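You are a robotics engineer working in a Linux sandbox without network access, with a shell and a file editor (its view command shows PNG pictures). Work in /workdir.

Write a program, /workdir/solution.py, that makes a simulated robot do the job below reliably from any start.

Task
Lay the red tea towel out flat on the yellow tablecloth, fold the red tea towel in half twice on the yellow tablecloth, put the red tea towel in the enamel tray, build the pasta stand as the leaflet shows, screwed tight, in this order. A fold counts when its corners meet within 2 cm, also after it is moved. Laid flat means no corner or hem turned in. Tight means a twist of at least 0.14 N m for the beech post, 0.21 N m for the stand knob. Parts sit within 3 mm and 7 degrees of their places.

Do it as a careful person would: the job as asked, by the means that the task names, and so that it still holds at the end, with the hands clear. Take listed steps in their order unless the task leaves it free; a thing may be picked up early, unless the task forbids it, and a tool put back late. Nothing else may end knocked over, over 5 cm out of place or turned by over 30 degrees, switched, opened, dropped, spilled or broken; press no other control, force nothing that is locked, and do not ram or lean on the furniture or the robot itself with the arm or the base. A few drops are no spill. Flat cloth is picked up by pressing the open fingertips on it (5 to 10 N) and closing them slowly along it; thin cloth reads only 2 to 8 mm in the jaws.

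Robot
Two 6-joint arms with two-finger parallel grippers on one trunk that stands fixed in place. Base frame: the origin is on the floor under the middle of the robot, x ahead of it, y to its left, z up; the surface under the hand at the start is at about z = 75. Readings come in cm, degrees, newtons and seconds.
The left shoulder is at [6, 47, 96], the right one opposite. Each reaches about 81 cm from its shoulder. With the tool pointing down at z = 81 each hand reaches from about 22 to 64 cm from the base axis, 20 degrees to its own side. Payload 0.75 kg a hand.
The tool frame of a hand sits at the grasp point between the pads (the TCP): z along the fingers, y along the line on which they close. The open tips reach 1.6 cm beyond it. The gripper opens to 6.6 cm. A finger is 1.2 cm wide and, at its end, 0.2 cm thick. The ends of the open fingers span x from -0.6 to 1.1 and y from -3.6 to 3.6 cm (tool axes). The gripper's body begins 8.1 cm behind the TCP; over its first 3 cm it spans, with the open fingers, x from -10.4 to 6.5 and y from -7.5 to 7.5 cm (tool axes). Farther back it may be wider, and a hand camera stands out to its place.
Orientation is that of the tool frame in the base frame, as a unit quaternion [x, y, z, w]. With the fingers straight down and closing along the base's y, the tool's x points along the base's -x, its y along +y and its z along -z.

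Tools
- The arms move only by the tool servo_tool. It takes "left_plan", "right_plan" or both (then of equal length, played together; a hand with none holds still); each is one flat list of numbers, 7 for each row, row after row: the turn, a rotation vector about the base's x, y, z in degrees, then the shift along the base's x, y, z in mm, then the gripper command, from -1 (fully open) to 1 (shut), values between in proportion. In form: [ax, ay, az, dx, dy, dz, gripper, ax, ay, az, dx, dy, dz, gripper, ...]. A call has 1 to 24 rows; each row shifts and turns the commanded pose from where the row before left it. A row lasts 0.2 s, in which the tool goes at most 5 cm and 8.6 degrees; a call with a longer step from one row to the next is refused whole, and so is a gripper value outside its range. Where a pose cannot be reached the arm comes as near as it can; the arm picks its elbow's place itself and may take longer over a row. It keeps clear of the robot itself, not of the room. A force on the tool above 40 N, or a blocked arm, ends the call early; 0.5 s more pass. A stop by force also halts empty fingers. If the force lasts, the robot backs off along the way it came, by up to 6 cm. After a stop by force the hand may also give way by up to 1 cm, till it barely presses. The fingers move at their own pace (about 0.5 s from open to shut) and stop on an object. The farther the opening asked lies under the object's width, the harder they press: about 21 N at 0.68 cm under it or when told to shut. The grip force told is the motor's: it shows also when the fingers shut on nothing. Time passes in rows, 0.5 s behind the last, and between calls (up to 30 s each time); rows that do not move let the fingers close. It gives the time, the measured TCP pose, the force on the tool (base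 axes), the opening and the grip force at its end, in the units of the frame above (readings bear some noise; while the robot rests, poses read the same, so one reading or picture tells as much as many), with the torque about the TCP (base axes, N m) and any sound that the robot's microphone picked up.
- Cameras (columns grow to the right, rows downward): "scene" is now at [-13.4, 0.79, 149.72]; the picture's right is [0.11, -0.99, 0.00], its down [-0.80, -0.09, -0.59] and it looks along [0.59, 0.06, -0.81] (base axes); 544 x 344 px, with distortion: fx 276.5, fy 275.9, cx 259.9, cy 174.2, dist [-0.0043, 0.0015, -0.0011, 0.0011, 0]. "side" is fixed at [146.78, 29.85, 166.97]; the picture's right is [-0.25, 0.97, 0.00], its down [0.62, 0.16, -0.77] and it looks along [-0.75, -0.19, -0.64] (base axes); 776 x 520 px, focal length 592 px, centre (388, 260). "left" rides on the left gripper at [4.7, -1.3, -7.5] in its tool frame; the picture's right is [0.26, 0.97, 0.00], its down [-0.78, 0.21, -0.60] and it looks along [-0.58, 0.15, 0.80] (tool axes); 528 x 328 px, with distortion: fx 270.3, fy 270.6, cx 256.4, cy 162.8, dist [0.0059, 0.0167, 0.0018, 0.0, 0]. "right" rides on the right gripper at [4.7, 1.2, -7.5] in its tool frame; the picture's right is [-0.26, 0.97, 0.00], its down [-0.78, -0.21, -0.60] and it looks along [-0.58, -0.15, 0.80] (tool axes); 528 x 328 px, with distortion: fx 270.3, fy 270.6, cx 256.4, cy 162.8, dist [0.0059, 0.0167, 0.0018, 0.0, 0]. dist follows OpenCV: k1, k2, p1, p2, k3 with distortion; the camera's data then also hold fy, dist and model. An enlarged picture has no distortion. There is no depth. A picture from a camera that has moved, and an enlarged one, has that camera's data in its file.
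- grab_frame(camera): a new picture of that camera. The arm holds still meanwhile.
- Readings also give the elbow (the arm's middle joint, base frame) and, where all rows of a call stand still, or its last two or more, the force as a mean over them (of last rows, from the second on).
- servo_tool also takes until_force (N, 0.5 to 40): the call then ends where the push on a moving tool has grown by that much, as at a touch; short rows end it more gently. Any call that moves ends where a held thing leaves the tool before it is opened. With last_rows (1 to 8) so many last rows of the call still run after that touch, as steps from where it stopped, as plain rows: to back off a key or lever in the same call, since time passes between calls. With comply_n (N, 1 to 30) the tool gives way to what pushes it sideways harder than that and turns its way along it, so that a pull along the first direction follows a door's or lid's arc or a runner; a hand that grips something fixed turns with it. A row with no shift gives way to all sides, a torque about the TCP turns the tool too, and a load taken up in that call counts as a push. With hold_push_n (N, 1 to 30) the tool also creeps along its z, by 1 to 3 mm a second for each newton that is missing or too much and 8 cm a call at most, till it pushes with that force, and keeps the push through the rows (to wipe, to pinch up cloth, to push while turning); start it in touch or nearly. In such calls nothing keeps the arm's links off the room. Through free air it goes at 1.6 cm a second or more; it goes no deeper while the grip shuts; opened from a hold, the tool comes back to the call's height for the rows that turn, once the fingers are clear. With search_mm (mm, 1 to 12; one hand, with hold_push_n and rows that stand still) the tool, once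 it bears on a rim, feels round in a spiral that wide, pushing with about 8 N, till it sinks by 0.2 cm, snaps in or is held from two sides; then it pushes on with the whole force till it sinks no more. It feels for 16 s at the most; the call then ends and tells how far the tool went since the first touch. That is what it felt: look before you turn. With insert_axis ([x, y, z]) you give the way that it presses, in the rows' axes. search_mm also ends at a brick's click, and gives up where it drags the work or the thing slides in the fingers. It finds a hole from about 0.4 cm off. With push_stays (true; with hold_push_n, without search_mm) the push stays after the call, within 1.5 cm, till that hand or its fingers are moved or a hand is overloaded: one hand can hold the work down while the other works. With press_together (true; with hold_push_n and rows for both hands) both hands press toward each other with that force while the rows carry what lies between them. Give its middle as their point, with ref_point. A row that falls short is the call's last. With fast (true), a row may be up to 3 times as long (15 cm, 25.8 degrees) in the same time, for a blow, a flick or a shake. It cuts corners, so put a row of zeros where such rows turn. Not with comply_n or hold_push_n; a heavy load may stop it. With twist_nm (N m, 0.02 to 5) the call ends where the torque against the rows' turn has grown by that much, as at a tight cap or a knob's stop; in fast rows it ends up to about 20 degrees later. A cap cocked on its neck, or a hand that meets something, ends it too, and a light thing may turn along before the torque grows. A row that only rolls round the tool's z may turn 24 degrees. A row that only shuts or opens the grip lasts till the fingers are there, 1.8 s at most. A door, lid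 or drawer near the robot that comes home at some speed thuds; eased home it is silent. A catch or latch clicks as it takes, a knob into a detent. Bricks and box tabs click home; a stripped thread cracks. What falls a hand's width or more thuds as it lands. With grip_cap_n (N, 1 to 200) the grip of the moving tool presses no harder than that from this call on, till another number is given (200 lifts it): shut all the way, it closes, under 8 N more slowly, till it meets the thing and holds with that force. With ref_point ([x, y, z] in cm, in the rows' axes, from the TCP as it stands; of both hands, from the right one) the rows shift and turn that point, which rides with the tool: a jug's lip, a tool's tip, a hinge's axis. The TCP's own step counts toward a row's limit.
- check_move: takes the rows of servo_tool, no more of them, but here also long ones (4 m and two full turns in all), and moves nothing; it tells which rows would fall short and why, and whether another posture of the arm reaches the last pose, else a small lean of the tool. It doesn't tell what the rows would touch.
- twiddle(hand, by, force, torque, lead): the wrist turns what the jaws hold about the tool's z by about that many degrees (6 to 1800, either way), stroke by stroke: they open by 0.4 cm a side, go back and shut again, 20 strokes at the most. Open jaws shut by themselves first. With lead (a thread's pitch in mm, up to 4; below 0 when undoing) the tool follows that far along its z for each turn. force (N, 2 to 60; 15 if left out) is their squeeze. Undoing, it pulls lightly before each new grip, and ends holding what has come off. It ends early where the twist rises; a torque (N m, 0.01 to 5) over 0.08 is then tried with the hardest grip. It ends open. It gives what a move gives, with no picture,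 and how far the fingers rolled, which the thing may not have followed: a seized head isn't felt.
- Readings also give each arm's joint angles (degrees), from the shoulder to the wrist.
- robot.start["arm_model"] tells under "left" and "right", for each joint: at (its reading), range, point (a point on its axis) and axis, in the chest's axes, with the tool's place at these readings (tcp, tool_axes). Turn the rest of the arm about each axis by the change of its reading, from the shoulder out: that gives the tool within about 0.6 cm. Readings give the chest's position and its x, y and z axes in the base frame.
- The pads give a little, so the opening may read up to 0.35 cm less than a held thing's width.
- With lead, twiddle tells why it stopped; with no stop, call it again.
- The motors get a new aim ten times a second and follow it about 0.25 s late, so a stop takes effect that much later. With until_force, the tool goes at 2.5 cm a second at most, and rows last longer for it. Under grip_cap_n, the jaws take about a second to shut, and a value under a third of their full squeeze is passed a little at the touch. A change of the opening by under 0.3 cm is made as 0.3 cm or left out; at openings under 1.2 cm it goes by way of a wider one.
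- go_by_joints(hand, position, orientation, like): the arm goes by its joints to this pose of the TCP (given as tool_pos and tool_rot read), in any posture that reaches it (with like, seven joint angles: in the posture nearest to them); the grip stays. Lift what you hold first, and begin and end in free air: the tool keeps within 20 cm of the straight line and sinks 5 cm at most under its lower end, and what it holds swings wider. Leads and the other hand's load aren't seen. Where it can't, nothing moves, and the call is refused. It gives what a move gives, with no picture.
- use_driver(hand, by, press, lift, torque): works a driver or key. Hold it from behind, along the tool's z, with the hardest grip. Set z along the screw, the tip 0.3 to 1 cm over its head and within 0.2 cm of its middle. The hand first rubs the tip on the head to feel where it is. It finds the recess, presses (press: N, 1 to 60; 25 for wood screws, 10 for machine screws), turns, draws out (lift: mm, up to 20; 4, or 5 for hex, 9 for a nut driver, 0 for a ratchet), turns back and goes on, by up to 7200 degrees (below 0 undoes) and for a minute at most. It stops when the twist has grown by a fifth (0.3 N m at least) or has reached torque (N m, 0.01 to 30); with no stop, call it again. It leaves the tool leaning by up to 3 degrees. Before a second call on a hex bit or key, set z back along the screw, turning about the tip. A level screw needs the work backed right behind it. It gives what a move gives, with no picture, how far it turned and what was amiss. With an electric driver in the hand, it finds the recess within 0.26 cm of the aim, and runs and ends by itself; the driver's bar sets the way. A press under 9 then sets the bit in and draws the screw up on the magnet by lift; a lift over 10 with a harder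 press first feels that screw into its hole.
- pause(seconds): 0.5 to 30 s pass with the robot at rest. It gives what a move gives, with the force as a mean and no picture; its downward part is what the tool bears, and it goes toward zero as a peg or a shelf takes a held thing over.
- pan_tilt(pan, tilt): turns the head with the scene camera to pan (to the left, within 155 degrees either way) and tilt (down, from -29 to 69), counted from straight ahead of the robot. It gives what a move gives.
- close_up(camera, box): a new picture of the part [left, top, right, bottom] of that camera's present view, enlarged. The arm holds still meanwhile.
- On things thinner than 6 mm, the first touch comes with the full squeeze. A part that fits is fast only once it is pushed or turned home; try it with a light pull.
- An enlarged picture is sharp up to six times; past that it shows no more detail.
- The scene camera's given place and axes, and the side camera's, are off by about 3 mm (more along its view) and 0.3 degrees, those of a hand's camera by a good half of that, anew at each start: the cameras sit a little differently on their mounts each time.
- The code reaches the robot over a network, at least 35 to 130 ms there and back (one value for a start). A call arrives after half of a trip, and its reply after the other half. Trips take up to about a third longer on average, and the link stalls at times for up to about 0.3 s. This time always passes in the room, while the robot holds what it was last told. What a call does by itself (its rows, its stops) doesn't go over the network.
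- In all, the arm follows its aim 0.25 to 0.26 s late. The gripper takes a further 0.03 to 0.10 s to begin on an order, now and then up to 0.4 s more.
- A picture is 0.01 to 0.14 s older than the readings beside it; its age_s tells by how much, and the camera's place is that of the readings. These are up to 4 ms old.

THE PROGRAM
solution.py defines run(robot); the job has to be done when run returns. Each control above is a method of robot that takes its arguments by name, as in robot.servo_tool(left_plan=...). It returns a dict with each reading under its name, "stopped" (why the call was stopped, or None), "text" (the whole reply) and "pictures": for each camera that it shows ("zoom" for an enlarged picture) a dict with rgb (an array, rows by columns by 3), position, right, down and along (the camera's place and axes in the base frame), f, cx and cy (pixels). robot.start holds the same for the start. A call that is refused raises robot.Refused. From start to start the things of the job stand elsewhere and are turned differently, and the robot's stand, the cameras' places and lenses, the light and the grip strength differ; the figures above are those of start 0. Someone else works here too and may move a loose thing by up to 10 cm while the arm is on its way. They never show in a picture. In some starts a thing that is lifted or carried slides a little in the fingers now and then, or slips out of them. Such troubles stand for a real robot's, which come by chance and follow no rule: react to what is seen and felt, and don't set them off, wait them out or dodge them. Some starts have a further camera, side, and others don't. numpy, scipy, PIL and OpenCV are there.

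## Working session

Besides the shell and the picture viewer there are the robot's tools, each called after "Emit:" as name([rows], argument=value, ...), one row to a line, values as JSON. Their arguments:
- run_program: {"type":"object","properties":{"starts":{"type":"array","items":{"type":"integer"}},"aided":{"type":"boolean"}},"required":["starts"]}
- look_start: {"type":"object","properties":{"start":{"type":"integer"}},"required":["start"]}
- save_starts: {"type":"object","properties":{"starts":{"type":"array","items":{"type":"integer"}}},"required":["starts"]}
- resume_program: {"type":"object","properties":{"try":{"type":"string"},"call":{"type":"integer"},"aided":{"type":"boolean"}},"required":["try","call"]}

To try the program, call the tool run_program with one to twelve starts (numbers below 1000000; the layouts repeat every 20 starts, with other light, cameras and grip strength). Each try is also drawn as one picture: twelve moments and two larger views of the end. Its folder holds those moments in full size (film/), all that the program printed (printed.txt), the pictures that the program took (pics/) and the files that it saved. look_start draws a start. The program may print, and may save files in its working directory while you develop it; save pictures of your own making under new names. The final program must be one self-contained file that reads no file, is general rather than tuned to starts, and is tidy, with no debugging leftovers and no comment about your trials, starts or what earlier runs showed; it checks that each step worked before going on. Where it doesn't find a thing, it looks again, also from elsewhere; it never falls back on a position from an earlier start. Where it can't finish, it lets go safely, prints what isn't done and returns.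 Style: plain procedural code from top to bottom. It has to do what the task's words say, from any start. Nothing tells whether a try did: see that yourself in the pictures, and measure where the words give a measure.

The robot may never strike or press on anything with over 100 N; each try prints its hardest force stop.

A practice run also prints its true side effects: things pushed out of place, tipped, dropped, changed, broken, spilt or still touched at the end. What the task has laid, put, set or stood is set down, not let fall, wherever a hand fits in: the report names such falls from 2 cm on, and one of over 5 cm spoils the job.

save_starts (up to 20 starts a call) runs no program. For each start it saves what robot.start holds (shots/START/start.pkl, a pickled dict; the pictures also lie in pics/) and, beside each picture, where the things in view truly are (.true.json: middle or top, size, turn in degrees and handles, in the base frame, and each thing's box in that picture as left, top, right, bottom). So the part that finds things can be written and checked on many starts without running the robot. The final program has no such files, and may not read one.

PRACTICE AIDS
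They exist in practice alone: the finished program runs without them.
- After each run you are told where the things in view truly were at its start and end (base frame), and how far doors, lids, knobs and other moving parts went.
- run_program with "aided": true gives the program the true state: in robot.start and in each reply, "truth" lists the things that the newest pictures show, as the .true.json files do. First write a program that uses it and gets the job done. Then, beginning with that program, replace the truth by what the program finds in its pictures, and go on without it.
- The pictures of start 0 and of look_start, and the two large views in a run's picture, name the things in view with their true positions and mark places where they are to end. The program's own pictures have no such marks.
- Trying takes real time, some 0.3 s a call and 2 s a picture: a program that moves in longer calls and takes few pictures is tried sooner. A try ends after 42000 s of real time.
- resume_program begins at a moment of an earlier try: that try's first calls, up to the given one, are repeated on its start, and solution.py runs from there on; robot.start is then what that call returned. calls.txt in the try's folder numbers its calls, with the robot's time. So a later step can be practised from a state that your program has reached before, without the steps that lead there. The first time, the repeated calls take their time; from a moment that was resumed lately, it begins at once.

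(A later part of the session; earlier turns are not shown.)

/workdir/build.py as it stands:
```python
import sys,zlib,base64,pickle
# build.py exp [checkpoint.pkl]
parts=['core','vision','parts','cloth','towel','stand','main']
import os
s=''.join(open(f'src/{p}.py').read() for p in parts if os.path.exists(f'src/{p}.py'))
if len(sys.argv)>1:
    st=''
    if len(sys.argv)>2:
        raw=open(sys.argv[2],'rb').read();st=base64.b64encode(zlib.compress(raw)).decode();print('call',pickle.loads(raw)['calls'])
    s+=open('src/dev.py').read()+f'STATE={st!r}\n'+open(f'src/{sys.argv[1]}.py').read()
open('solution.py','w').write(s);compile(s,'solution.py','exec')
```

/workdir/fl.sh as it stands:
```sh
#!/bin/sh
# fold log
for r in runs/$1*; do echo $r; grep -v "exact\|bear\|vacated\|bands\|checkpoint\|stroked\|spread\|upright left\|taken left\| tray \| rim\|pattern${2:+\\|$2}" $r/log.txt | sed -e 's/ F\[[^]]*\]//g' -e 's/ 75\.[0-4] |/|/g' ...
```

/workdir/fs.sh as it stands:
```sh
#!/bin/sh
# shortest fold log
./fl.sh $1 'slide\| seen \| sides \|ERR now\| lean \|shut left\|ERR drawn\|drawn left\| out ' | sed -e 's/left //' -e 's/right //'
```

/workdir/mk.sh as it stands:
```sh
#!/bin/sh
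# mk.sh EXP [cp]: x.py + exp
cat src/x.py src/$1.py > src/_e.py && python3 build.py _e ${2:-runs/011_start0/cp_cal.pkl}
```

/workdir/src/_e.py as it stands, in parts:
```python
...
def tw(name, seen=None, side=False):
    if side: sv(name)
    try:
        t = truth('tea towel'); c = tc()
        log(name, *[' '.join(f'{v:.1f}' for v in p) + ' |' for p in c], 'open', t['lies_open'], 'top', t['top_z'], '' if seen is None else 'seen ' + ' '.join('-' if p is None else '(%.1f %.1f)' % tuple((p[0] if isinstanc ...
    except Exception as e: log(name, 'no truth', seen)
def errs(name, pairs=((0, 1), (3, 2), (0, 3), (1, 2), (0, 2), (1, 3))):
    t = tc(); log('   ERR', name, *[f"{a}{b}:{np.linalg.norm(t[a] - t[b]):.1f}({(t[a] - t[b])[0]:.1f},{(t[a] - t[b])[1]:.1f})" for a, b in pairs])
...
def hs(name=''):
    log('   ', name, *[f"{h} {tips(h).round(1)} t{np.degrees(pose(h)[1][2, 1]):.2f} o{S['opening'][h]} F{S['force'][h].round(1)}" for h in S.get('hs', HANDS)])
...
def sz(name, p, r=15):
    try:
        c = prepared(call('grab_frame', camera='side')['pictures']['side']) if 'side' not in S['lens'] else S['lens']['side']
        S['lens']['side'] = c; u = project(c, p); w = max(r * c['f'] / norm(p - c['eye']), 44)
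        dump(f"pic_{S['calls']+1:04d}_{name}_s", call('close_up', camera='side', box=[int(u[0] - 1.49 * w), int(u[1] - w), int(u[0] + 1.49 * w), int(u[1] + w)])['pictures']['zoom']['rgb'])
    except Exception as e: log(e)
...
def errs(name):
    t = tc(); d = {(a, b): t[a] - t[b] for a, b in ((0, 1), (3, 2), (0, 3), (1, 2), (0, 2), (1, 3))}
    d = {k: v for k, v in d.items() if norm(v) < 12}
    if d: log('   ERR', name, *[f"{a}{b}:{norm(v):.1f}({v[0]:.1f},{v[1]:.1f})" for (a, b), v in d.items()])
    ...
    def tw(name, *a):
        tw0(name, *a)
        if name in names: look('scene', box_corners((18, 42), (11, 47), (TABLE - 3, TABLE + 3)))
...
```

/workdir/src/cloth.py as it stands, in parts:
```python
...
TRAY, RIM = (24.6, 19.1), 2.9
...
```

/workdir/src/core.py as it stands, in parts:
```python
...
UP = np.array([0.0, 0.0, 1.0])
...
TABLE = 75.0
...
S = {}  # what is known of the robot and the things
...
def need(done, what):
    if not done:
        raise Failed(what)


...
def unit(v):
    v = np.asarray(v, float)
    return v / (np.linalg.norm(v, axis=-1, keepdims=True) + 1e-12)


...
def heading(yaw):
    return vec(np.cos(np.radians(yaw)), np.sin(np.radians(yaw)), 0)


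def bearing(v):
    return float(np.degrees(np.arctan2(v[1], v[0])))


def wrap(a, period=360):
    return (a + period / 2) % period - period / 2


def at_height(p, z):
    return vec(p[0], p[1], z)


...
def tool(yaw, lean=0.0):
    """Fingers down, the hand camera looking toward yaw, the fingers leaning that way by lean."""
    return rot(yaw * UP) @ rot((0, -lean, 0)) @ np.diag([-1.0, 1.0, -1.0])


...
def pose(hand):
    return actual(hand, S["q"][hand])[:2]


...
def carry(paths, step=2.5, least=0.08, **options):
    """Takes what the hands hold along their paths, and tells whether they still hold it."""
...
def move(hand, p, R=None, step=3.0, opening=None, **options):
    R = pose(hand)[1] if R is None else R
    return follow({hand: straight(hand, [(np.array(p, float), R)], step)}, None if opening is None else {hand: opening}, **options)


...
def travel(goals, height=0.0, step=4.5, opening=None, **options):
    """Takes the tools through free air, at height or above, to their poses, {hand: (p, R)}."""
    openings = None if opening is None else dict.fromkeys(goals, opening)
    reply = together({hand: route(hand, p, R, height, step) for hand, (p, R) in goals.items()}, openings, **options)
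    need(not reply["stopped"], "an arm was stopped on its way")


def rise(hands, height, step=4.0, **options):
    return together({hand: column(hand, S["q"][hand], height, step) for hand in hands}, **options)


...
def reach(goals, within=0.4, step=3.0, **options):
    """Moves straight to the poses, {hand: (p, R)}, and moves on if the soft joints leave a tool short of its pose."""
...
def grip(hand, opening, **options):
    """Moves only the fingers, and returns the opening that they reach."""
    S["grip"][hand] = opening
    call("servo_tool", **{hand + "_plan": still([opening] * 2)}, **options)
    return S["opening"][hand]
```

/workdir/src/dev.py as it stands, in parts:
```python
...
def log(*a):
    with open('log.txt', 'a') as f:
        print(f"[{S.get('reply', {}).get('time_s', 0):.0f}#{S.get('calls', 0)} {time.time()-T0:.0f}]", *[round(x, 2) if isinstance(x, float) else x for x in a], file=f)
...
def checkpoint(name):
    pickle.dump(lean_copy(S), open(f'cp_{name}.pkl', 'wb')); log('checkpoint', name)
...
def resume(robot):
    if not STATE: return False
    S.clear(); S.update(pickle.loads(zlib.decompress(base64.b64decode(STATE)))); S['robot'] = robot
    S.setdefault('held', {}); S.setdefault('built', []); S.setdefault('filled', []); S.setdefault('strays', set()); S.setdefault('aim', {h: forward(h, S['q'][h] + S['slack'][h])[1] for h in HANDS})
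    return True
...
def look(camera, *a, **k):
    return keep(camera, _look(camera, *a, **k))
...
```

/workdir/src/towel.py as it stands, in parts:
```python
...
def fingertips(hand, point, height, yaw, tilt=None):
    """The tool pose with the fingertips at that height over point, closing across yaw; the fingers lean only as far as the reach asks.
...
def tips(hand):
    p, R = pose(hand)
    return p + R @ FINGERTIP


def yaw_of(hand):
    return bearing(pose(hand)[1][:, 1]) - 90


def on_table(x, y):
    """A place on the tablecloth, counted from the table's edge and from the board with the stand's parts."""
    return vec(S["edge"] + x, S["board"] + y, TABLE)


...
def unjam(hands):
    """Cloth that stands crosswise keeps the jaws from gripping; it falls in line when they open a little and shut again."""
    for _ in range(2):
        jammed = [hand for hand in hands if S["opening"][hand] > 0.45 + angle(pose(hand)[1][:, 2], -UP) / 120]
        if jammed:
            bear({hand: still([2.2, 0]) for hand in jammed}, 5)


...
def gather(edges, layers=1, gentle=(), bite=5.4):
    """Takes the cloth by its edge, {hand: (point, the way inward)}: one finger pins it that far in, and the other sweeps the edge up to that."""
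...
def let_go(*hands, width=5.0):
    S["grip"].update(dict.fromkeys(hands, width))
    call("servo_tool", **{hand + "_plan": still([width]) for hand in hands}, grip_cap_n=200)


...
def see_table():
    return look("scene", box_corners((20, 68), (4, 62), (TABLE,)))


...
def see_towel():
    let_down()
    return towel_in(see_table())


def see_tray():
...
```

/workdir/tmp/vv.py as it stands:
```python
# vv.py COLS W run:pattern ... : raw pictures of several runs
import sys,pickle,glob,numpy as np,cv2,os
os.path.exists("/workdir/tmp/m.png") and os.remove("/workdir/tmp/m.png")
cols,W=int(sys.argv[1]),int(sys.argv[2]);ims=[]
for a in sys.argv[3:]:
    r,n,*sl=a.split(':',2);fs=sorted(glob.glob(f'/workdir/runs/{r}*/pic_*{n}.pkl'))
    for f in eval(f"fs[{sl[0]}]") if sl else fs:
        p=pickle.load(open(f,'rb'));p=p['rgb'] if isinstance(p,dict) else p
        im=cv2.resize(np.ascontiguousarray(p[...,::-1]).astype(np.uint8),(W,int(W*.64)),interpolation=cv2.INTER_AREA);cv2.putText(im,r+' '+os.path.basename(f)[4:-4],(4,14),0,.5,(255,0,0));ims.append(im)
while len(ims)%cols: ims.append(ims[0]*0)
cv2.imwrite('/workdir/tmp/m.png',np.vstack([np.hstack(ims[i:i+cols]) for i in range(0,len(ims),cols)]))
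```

Emit:
resume_program(try="119_start3", call=279, aided=true)

```text
start 3: the program ran to its end; ended at 516 s after 26 calls; force stops 0; side effects: towel tray was pushed out of place; picture: runs/126_start3/film.png
truly, at the start (base frame, cm): red tea towel middle [46.3, 26.5, 75.9], its own corners [[29.9, 33.9, 75.1], [28.1, 20.8, 75.1], [63.4, 20.1, 75.1], [61.7, 34.9, 75.1]], 51% lying open; yellow tablecloth top [58.6, 16.1, 75.0], turned -90.0 degrees; towel tray top [41.3, 52.3, 75.4], turned -93.0 degrees; marble foot middle [50.1, 3.1, 77.6], turned -90.0 degrees; walnut hub middle [34.6, 5.1, 77.0], turned -90.0 degrees; brass washer middle [49.1, -12.9, 76.9], turned -90.0 degrees; drying rod middle [36.1, -2.4, 77.1], turned -90.0 degrees; drying rod middle [36.1, -6.2, 77.1], turned -90.0 degrees; drying rod middle [36.1, -10.0, 77.1], turned -90.0 degrees; drying rod middle [36.1, -13.8, 77.1], turned -90.0 degrees; drying rod middle [36.1, -17.6, 77.1], turned -90.0 degrees; drying rod middle [36.1, -21.4, 77.1], turned -90.0 degrees; drying rod middle [36.1, -25.2, 77.1], turned -90.0 degrees; drying rod middle [36.1, -29.0, 77.1], turned -90.0 degrees; beech post middle [55.6, -17.8, 77.7], turned 0.0 degrees; stand knob middle [49.1, -20.9, 77.4], turned -90.0 degrees
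truly, at the end (base frame, cm): red tea towel middle [47.2, 57.4, 76.0], its own corners [[55.0, 63.9, 76.4], [56.7, 64.5, 76.1], [55.7, 64.0, 76.5], [54.0, 64.3, 76.3]], 29% lying open; yellow tablecloth top [58.6, 16.1, 75.0], turned -90.0 degrees; towel tray top [46.1, 59.1, 75.4], turned -91.0 degrees; marble foot middle [50.1, 3.1, 77.6], turned -90.0 degrees; walnut hub middle [37.7, 4.6, 77.0], turned -91.0 degrees; brass washer middle [49.1, -12.9, 76.9], turned -90.0 degrees; drying rod middle [36.1, -2.5, 77.1], turned -90.0 degrees; drying rod middle [36.1, -6.3, 77.1], turned -90.0 degrees; drying rod middle [36.1, -10.1, 77.1], turned -90.0 degrees; drying rod middle [36.1, -13.9, 77.1], turned -90.0 degrees; drying rod middle [36.1, -17.7, 77.1], turned -90.0 degrees; drying rod middle [36.1, -21.5, 77.1], turned -90.0 degrees; drying rod middle [36.1, -25.3, 77.1], turned -90.0 degrees; drying rod middle [36.1, -29.1, 77.1], turned -90.0 degrees; beech post middle [55.6, -17.8, 77.7], turned 0.0 degrees; stand knob middle [49.1, -20.9, 77.4], turned -90.0 degrees
```

```bash
cd /workdir && ./fs.sh 126 | cut -c1-220; python3 tmp/vv.py 3 520 126:_s 126:left 126:scene:-2:
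```

```text
runs/126_start3
#281 ERR start 01:0.6(0.1,0.4,-0.5) 32:1.3(0.8,0.6,0.8) 03:1.6(-0.7,0.7,-1.3) 12:0.9(0.0,0.9,0.0) 02:1.4(0.1,1.3,-0.5) 13:1.2(-0.8,0.3,-0.8)
#281 90.65 [21.18 14.56 36.67 13.65 37. 32.53 23.51 32.38]
#285 pressed [29. 29.9 75. ] o6.6
#286 pinched [28.8 26.7 75.1] o0.39
#286 ERR gathered 01:2.6(1.2,1.6,-1.6) 32:1.6(-0.2,-1.5,0.4) 03:5.1(1.9,4.6,-1.0) 12:1.9(0.5,1.5,1.0) 02:3.6(1.7,3.1,-0.6) 13:3.1(0.7,3.0,0.6)
#286 gathered 27.3 28.9 77.9|26.1 27.2 79.5|25.6 25.8 78.5|25.4 24.2 78.9| 
#290 carried [29.2 24.7 82. ] o0.39
#290 ERR carried 01:2.8(-0.7,2.2,-1.6) 32:1.1(-0.7,-0.9,-0.1) 03:4.2(1.2,4.0,-0.4) 12:1.9(1.2,0.9,1.1) 02:3.2(0.5,3.1,-0.5) 13:2.9(1.9,1.8,1.2)
#290 carried 26.6 26.1 84.5|27.3 23.9 86.1|26.1 23.1 85.0|25.4 22.1 84.9| 
#293 carried [36.5 58.5 95.9] o0.39
#293 ERR carried 01:2.7(1.9,0.6,-1.8) 32:1.3(-0.6,0.2,1.1) 03:3.6(3.2,-1.2,-1.0) 12:2.6(0.7,-1.6,1.9) 02:2.8(2.6,-1.0,0.1) 13:2.4(1.3,-1.8,0.8)
#293 carried 37.9 62.1 98.1|36.0 61.5 99.9|35.3 63.1 98.0|34.7 63.4 99.1| 
#295 carried [44. 58.9 85.7] o0.39
#295 ERR carried 01:2.6(1.9,0.5,-1.7) 32:1.2(-0.7,0.2,1.0) 03:3.7(3.3,-1.3,-0.9) 12:2.5(0.7,-1.6,1.8) 02:2.8(2.6,-1.1,0.1) 13:2.4(1.4,-1.8,0.8)
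#295 carried 45.3 62.2 88.2|43.4 61.8 89.9|42.7 63.4 88.1|42.0 63.5 89.1| 
#297 carried [51.3 58.7 77. ] o0.39
#297 ERR carried 01:3.6(3.1,-0.9,-1.5) 32:1.2(-1.1,0.2,0.5) 03:5.5(4.9,-2.4,-0.7) 12:2.0(0.7,-1.3,1.3) 02:4.4(3.8,-2.2,-0.2) 13:2.5(1.8,-1.5,0.8)
#297 carried 53.9 60.6 79.8|50.8 61.5 81.3|50.1 62.9 80.0|49.0 63.0 80.5| 
#304 in 57.1 64.8 76.1|56.1 64.2 76.5|54.4 64.5 76.3|55.4 64.2 76.4| 
#304 ERR in 01:1.2(1.0,0.5,-0.4) 32:1.1(1.0,-0.4,0.1) 03:1.8(1.7,0.6,-0.3) 12:1.7(1.7,-0.3,0.2) 02:2.7(2.7,0.2,-0.2) 13:0.7(0.7,0.1,0.1)
```

View /workdir/tmp/m.png

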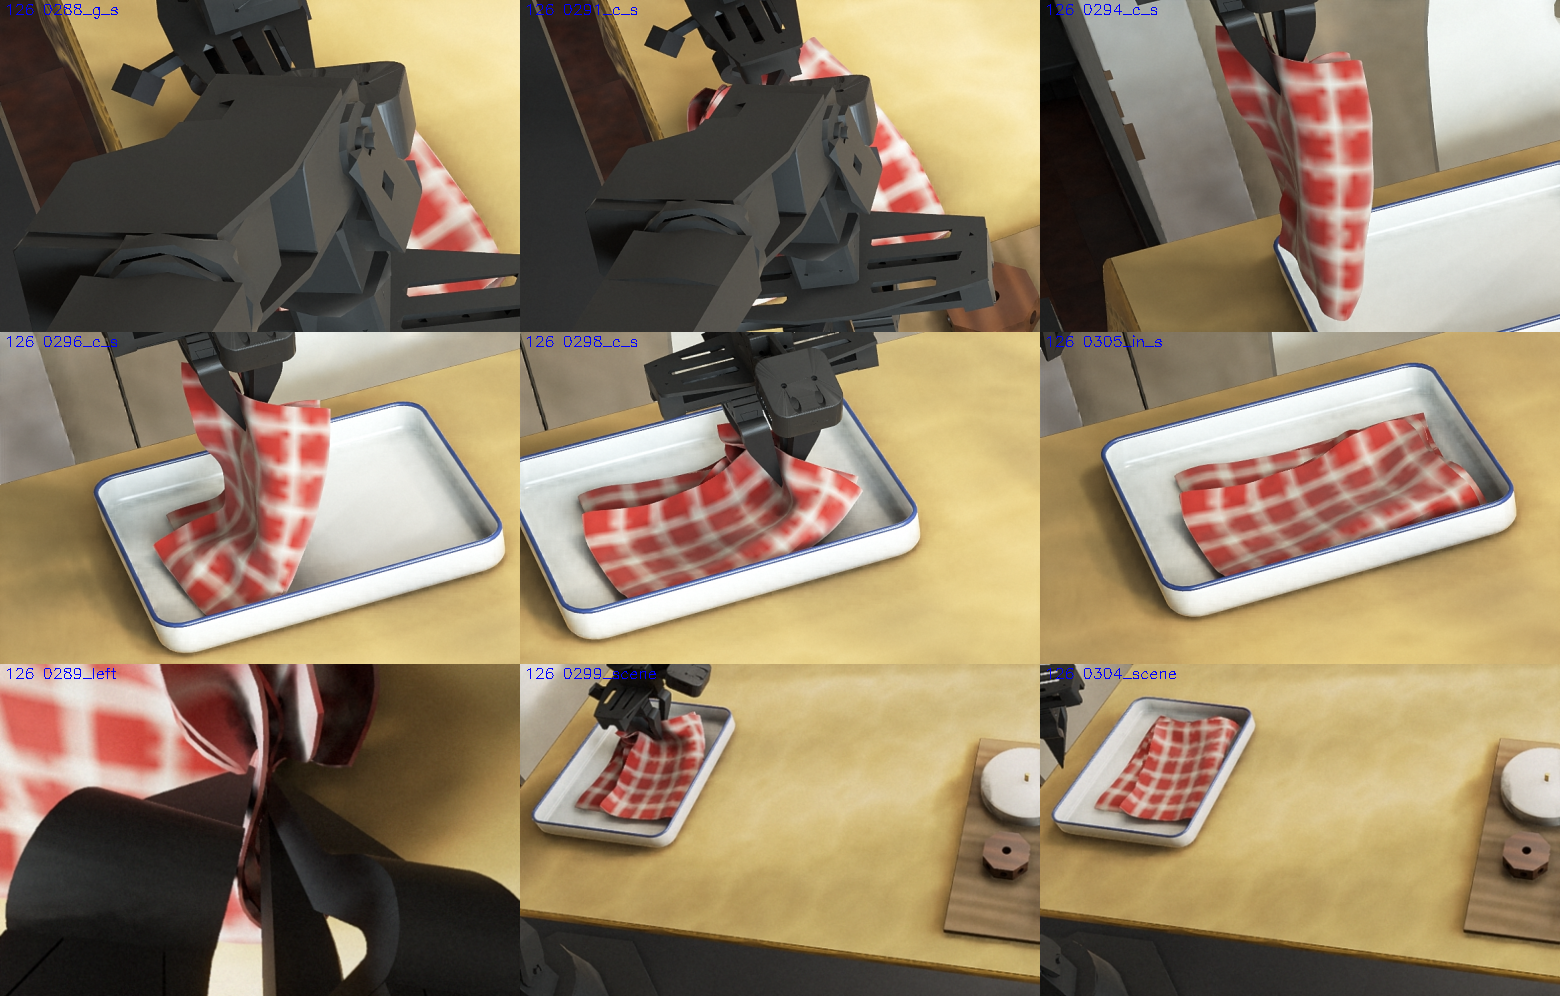

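```bash
cd /workdir && cat > src/e52.py <<'E'
def turn_tray(goal):
    tray = see_tray()
    path = [(tray[0] + t * (goal[0] - tray[0]), tray[1] + t * (goal[1] - tray[1])) for t in np.linspace(0, 1, 7)]
    path = [(at_height(c + heading(yaw + 90) * TRAY[1] / 2, TABLE + RIM + 0.2), tool(yaw)) for c, yaw in path]
    travel({"left": (path[0][0] + 4 * UP, path[0][1])}, TABLE + 10, opening=4)
    reach({"left": path[0]}, step=1.5)
    grip("left", 0)
    carry({"left": [(p + 0.2 * UP, R) for p, R in path[1:]]}, 1.2); hs('turned')
    let_go("left", width=4)
    log('GOAL', goal, see_tray())
def put(bite=5.6, share=0.45):
    c = see_towel()["corners"]
    errs('start')
    out = np.cross(unit(c[3] - c[2]), UP); log(bearing(out), c[:, :2].ravel())
    turn_tray((on_table(14, 38), -100))
    middle, yaw = see_tray(); ahead = heading(90 + wrap(yaw - 90, 180)); checkpoint('near')
    gather({"left": (c[3] + share * (c[2] - c[3]), -out)}, 4, bite=bite)
    hs('pinched'); errs('gathered'); tw('gathered'); look('left')
    start, y0 = at_height(tips("left"), TABLE), yaw_of('left')
    y1 = y0 + wrap(bearing(ahead) - bearing(out))
    way = [(start + out, 2, y0), (start + 4 * out, 4.5, y0), (middle - 13 * ahead, 5, y1), (middle - 2 * ahead, 4.5, y1), (middle + 5 * ahead, 2.2, y1)]
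    for path in (way[:3], way[3:4], way[4:]):
        need(carry({"left": [fingertips("left", *at) for at in path]}, 1.2, rest=1), "the towel slipped from the hand")
        hs('carried'); errs('carried'); sz('c', tips('left') - 4 * ahead, 13)
    see_table()
    let_go("left", width=3.5)
    move("left", pose("left")[0] + 1.5 * ahead + UP, rest=0)
    rise(["left"], TABLE + 10, rest=0)
    middle, yaw = see_tray()
    tw('in'); errs('in'); checkpoint('in'); sz('in', middle, 13)
def run(robot):
    resume(robot); S['hs'] = ['left']
    try: put()
    except Failed as e: log('FAILED', e)
E
./mk.sh e52 runs/119_start3/cp_fold2.pkl
```

```text
call 279
```

Emit:
resume_program(try="119_start3", call=279, aided=true)

```text
start 3: the program ran to its end; ended at 524 s after 32 calls; force stops 0; side effects: towel tray was pushed out of place; picture: runs/127_start3/film.png
truly, at the start (base frame, cm): red tea towel middle [46.3, 26.5, 75.9], its own corners [[29.9, 33.9, 75.1], [28.1, 20.8, 75.1], [63.4, 20.1, 75.1], [61.7, 34.9, 75.1]], 51% lying open; yellow tablecloth top [58.6, 16.1, 75.0], turned -90.0 degrees; towel tray top [41.3, 52.3, 75.4], turned -93.0 degrees; marble foot middle [50.1, 3.1, 77.6], turned -90.0 degrees; walnut hub middle [34.6, 5.1, 77.0], turned -90.0 degrees; brass washer middle [49.1, -12.9, 76.9], turned -90.0 degrees; drying rod middle [36.1, -2.4, 77.1], turned -90.0 degrees; drying rod middle [36.1, -6.2, 77.1], turned -90.0 degrees; drying rod middle [36.1, -10.0, 77.1], turned -90.0 degrees; drying rod middle [36.1, -13.8, 77.1], turned -90.0 degrees; drying rod middle [36.1, -17.6, 77.1], turned -90.0 degrees; drying rod middle [36.1, -21.4, 77.1], turned -90.0 degrees; drying rod middle [36.1, -25.2, 77.1], turned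 -90.0 degrees; drying rod middle [36.1, -29.0, 77.1], turned -90.0 degrees; beech post middle [55.6, -17.8, 77.7], turned 0.0 degrees; stand knob middle [49.1, -20.9, 77.4], turned -90.0 degrees
truly, at the end (base frame, cm): red tea towel middle [36.3, 48.5, 76.3], its own corners [[31.7, 58.3, 76.2], [29.7, 47.1, 75.5], [30.9, 58.2, 76.1], [31.1, 57.7, 76.2]], 24% lying open; yellow tablecloth top [58.6, 16.1, 75.0], turned -90.0 degrees; towel tray top [35.7, 49.0, 75.4], turned 170.0 degrees; marble foot middle [50.1, 3.1, 77.6], turned -90.0 degrees; walnut hub middle [37.7, 4.6, 77.0], turned -91.0 degrees; brass washer middle [49.1, -12.9, 76.9], turned -90.0 degrees; drying rod middle [36.1, -2.5, 77.1], turned -90.0 degrees; drying rod middle [36.1, -6.3, 77.1], turned -90.0 degrees; drying rod middle [36.1, -10.1, 77.1], turned -90.0 degrees; drying rod middle [36.1, -13.9, 77.1], turned -90.0 degrees; drying rod middle [36.1, -17.7, 77.1], turned -90.0 degrees; drying rod middle [36.1, -21.5, 77.1], turned -90.0 degrees; drying rod middle [36.1, -25.3, 77.1], turned -90.0 degrees; drying rod middle [36.1, -29.1, 77.1], turned -90.0 degrees; beech post middle [55.6, -17.8, 77.7], turned 0.0 degrees; stand knob middle [49.1, -20.9, 77.4], turned -90.0 degrees
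```

```bash
cd /workdir && ./fs.sh 127 | cut -c1-220; python3 tmp/vv.py 3 520 127:_s 127:left 127:scene:-1:
```

```text
runs/127_start3
#280 ERR start 01:0.6(0.1,0.4,-0.5) 32:1.3(0.8,0.6,0.8) 03:1.6(-0.7,0.7,-1.3) 12:0.9(0.0,0.9,0.0) 02:1.4(0.1,1.3,-0.5) 13:1.2(-0.8,0.3,-0.8)
#280 90.65 [21.18 14.56 36.67 13.65 37. 32.53 23.51 32.38]
#286 turned [45.1 48.5 76.6] o0.27
#290 GOAL (array([35.7 , 49.53, 75. ]), -100) (array([34.92, 48.75, 75. ]), np.float64(79.83792114257812))
#295 pressed [29.4 29.9 75. ] o6.6
#296 pinched [29.3 26.7 75.1] o0.96
#296 ERR gathered 01:3.5(0.1,3.3,-1.1) 32:2.0(1.2,1.0,1.3) 03:3.6(-1.1,2.6,-2.2) 12:0.4(0.0,0.3,0.2) 02:3.7(0.1,3.6,-0.9) 13:1.8(-1.2,-0.7,-1.1)
#296 gathered 26.8 30.1 78.0|26.7 26.8 79.1|26.7 26.4 78.9|27.9 27.4 80.2| 
#298 carried [32.8 35.2 80.1] o0.33
#298 ERR carried 01:6.9(-2.3,0.8,-6.5) 32:2.9(0.7,2.4,1.4) 03:8.7(-3.3,0.8,-8.0) 12:2.4(-0.3,2.4,-0.1) 02:7.8(-2.6,3.2,-6.6) 13:1.8(-1.0,0.0,-1.5)
#301 carried [34.6 46.6 79.8] o0.33
#301 ERR carried 01:10.1(-2.2,-6.9,-7.1) 32:3.0(0.5,2.5,1.5) 03:10.4(-2.5,-6.8,-7.4) 12:2.9(0.2,2.6,1.2) 02:7.6(-2.0,-4.3,-5.9) 13:0.4(-0.3,0.1,-0.3)
#303 carried [35.7 53.5 77.2] o0.36
#303 ERR carried 01:9.4(-1.8,-8.0,-4.5) 32:2.8(0.5,2.5,1.2) 03:9.5(-2.1,-7.9,-4.8) 12:2.8(0.2,2.6,0.9) 02:6.7(-1.6,-5.4,-3.6) 13:0.4(-0.3,0.1,-0.3)
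#310 in 30.1 47.4 75.5|31.3 58.5 76.1|31.5 58.0 76.2|32.1 58.5 76.2| 
#310 ERR in 01:11.2(-1.2,-11.1,-0.6) 32:0.8(0.6,0.6,0.0) 03:11.4(-2.0,-11.2,-0.7) 12:0.5(-0.2,0.5,-0.1) 02:10.7(-1.4,-10.6,-0.7) 13:0.8(-0.8,-0.1,-0.1
```

View /workdir/tmp/m.png

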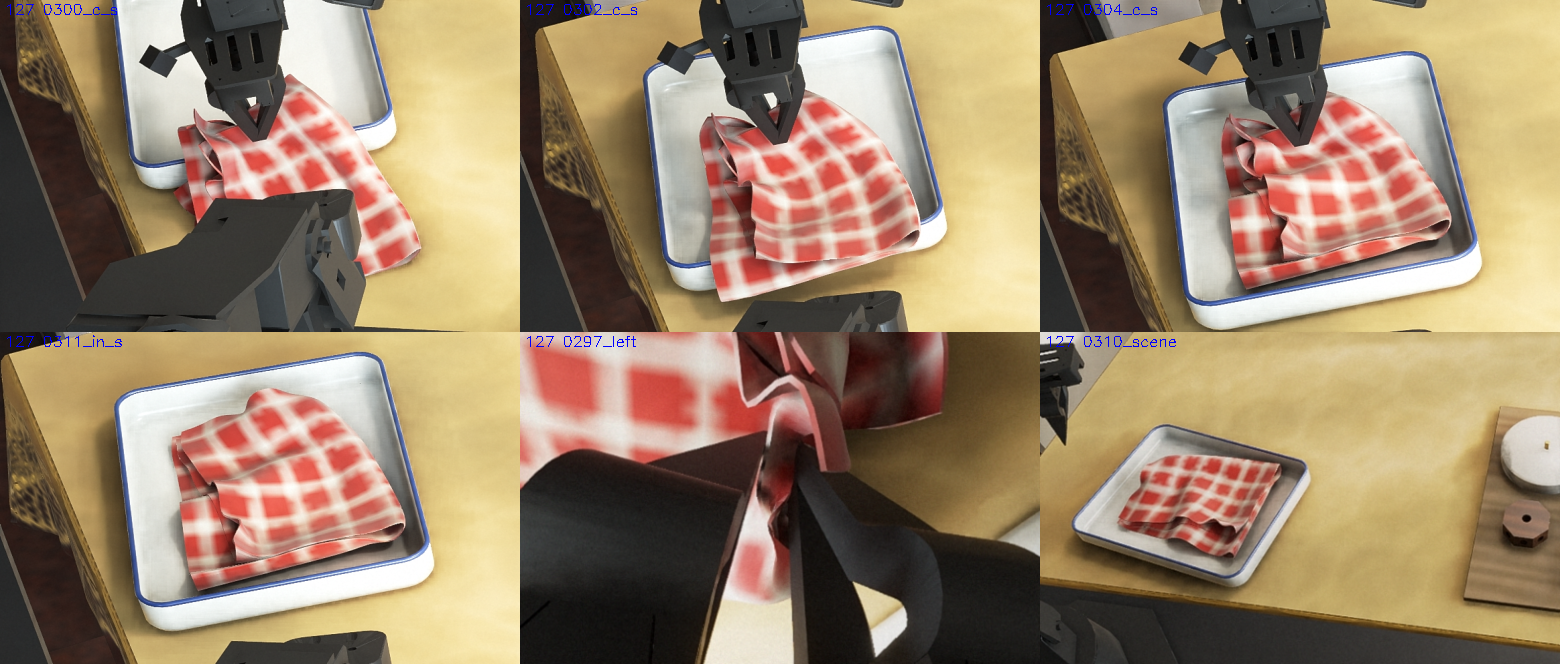

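```bash
cd /workdir && tail -1 runs/127*/log.txt | cut -c1-30; cat > src/e53.py <<'E'
def cycle(bite, share):
    c = see_towel()["corners"]
    errs('START %.1f %.2f' % (bite, share))
    out = np.cross(unit(c[3] - c[2]), UP)
    gather({"left": (c[3] + share * (c[2] - c[3]), -out)}, 4, bite=bite)
    hs('pinched'); unjam(['left']); hs('pinched'); tw('gathered'); look('left')
    start, y0 = at_height(tips("left"), TABLE), yaw_of('left')
    for path in ([(start, 2, y0), (start + out, 5, y0)], [(start + 1.5 * out, 1.6, y0)]):
        need(carry({"left": [fingertips("left", *at) for at in path]}, 1.2, rest=3), "the towel slipped from the hand")
        if len(path) > 1: hs('carried'); tw('carried'); look('left')
    let_go("left", width=3.5)
    move("left", pose("left")[0] + 1.5 * out + UP, rest=0)
    rise(["left"], TABLE + 10, rest=0)
def run(robot):
    resume(robot); S['hs'] = ['left']
    for a in ((5.6, .4), (5.6, .3), (5.0, .3), (5.0, .4), (5.6, .4), (4.4, .3)):
        try: cycle(*a)
        except Failed as e: log('FAILED', e)
    see_towel(); errs('END')
E
./mk.sh e53 runs/119_start3/cp_fold2.pkl
```

```text
[523#310 88] checkpoint in
call 279
```

Emit:
resume_program(try="119_start3", call=279, aided=true)

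```text
start 3: the program ran to its end; ended at 634 s after 99 calls; force stops 1, the hardest at 52 N; side effects: towel tray was pushed out of place; picture: runs/128_start3/film.png
truly, at the start (base frame, cm): red tea towel middle [46.3, 26.5, 75.9], its own corners [[29.9, 33.9, 75.1], [28.1, 20.8, 75.1], [63.4, 20.1, 75.1], [61.7, 34.9, 75.1]], 51% lying open; yellow tablecloth top [58.6, 16.1, 75.0], turned -90.0 degrees; towel tray top [41.3, 52.3, 75.4], turned -93.0 degrees; marble foot middle [50.1, 3.1, 77.6], turned -90.0 degrees; walnut hub middle [34.6, 5.1, 77.0], turned -90.0 degrees; brass washer middle [49.1, -12.9, 76.9], turned -90.0 degrees; drying rod middle [36.1, -2.4, 77.1], turned -90.0 degrees; drying rod middle [36.1, -6.2, 77.1], turned -90.0 degrees; drying rod middle [36.1, -10.0, 77.1], turned -90.0 degrees; drying rod middle [36.1, -13.8, 77.1], turned -90.0 degrees; drying rod middle [36.1, -17.6, 77.1], turned -90.0 degrees; drying rod middle [36.1, -21.4, 77.1], turned -90.0 degrees; drying rod middle [36.1, -25.2, 77.1], turned -90.0 degrees; drying rod middle [36.1, -29.0, 77.1], turned -90.0 degrees; beech post middle [55.6, -17.8, 77.7], turned 0.0 degrees; stand knob middle [49.1, -20.9, 77.4], turned -90.0 degrees
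truly, at the end (base frame, cm): red tea towel middle [28.5, 31.6, 75.6], its own corners [[19.9, 35.4, 76.1], [19.7, 35.4, 71.8], [19.5, 35.9, 73.9], [18.8, 34.6, 75.2]], 28% lying open; yellow tablecloth top [58.6, 16.1, 75.0], turned -90.0 degrees; towel tray top [46.1, 59.1, 75.4], turned -91.0 degrees; marble foot middle [50.1, 3.1, 77.6], turned -90.0 degrees; walnut hub middle [37.7, 4.6, 77.0], turned -91.0 degrees; brass washer middle [49.1, -12.9, 76.9], turned -90.0 degrees; drying rod middle [36.1, -2.5, 77.1], turned -90.0 degrees; drying rod middle [36.1, -6.3, 77.1], turned -90.0 degrees; drying rod middle [36.1, -10.1, 77.1], turned -90.0 degrees; drying rod middle [36.1, -13.9, 77.1], turned -90.0 degrees; drying rod middle [36.1, -17.7, 77.1], turned -90.0 degrees; drying rod middle [36.1, -21.5, 77.1], turned -90.0 degrees; drying rod middle [36.1, -25.3, 77.1], turned -90.0 degrees; drying rod middle [36.1, -29.1, 77.1], turned -90.0 degrees; beech post middle [55.6, -17.8, 77.7], turned 0.0 degrees; stand knob middle [49.1, -20.9, 77.4], turned -90.0 degrees
```

```bash
cd /workdir && tail -1 runs/128*/log.txt | cut -c1-30; ./fs.sh 128 | grep -v pressed | sed -e 's/ 32:[^ ]*//' -e 's/ 12:[^ ]*//' -e 's/ 13:[^ ]*//' | cut -c1-220; python3 tmp/vv.py 4 400 128:left 128:scene:-1:
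```

```text
[634#378 510]    ERR END 01:2.
runs/128_start3
#280 ERR START 5.6 0.40 01:0.6(0.1,0.4,-0.5) 03:1.6(-0.7,0.7,-1.3) 02:1.4(0.1,1.3,-0.5)
#285 pinched [28.9 26.7 75.1] o1.08
#287 pinched [28.9 26.3 75.1] o1.02
#287 gathered 26.3 30.1| 25.5 29.2 77.1|24.8 28.1 77.7|24.1 26.2 78.5| 
#289 carried [29.1 27.1 80. ] o0.63
#289 carried 26.7 30.9 79.2|25.1 29.6 80.4|25.2 29.4 81.6|24.9 24.8 83.2| 
#296 ERR START 5.6 0.30 01:0.7(0.7,0.0,-0.1) 03:1.3(0.4,0.8,-1.0) 02:1.2(0.8,0.9,-0.3)
#301 pinched [27.2 27.7 75.2] o1.02
#303 pinched [27.2 27.4 75.1] o0.45
#303 gathered 25.3 29.1 75.6|25.0 28.8 77.0|24.4 27.1 79.9|24.6 26.1 80.4| 
#305 carried [27.3 28.2 80.1] o0.42
#305 carried 25.4 29.9 80.5|25.0 29.4 81.9|24.6 27.6 84.8|25.0 26.8 85.4| 
#312 ERR START 5.0 0.30 01:0.4(0.1,0.3,-0.3) 03:1.2(-0.1,0.8,-0.9) 02:1.6(0.7,1.2,-0.7)
#317 pinched [27.3 30. 75.2] o0.99
#319 pinched [27.3 29.8 75.1] o0.69
#319 gathered 24.2 32.5| 24.7 31.8 76.5|24.3 31.4 77.6|23.4 29.4 78.4| 
#321 carried [27.3 30.6 80.3] o0.48
#321 carried 24.7 33.2 79.0|25.2 32.6 81.4|24.7 32.2 82.6|23.9 28.9 83.7| 
#328 ERR START 5.0 0.40 01:1.9(-1.4,-0.1,-1.3) 03:3.0(-1.3,0.8,-2.6) 02:2.0(-0.9,0.7,-1.7)
#335 pinched [27.5 30.7 75.2] o0.51
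#337 pinched [27.5 30.4 75.1] o0.69
#337 gathered 22.9 33.5| 24.3 32.6 76.0|23.9 32.2 76.9|22.4 28.4 77.8| 
#339 carried [27.7 31.1 80. ] o0.69
#339 carried 23.8 34.0 77.8|24.4 33.1 80.6|24.1 33.0 81.6|23.2 27.9 82.5| 
#346 ERR START 5.6 0.40 01:2.7(-1.1,-0.1,-2.5) 03:4.4(-0.7,2.6,-3.5) 02:2.6(-0.8,0.6,-2.4)
#351 stopped: servo_tool stopped in row 2 (hand): the force on the tool passed its limit at 52 N (the readings are from after the stop); the comm
#352 pinched [28.2 30.3 75.7] o0.45
#352 pinched [28.2 30.3 75.7] o0.45
#352 gathered 24.9 33.2| 25.8 31.9 77.4|23.5 28.4 79.7|24.0 26.2 79.0| 
#354 carried [27.8 30.9 80.2] o0.42
#354 carried 24.4 33.5 79.3|24.5 31.6 80.6|23.3 28.6 84.2|23.7 26.6 83.3| 
#361 ERR START 4.4 0.30 01:2.7(-0.3,-0.4,-2.7) 03:3.2(-0.2,-0.4,-3.2) 02:3.2(0.1,0.5,-3.2)
#367 pinched [26.1 32.6 75.1] o1.29
#369 pinched [26.3 32.4 75.1] o0.96
#369 gathered 21.5 34.5 74.7|22.5 33.0 77.7|22.6 29.9 78.8|23.2 30.4 79.7| 
#371 carried [26.1 33. 80.2] o0.69
#371 carried 21.8 35.5 79.1|22.6 33.9 80.8|21.9 31.1 83.8|24.5 30.6 85.3| 
#378 ERR END 01:2.2(0.2,-0.5,-2.1) 03:4.3(-0.2,0.0,-4.3) 02:3.6(0.9,0.8,-3.4)
```

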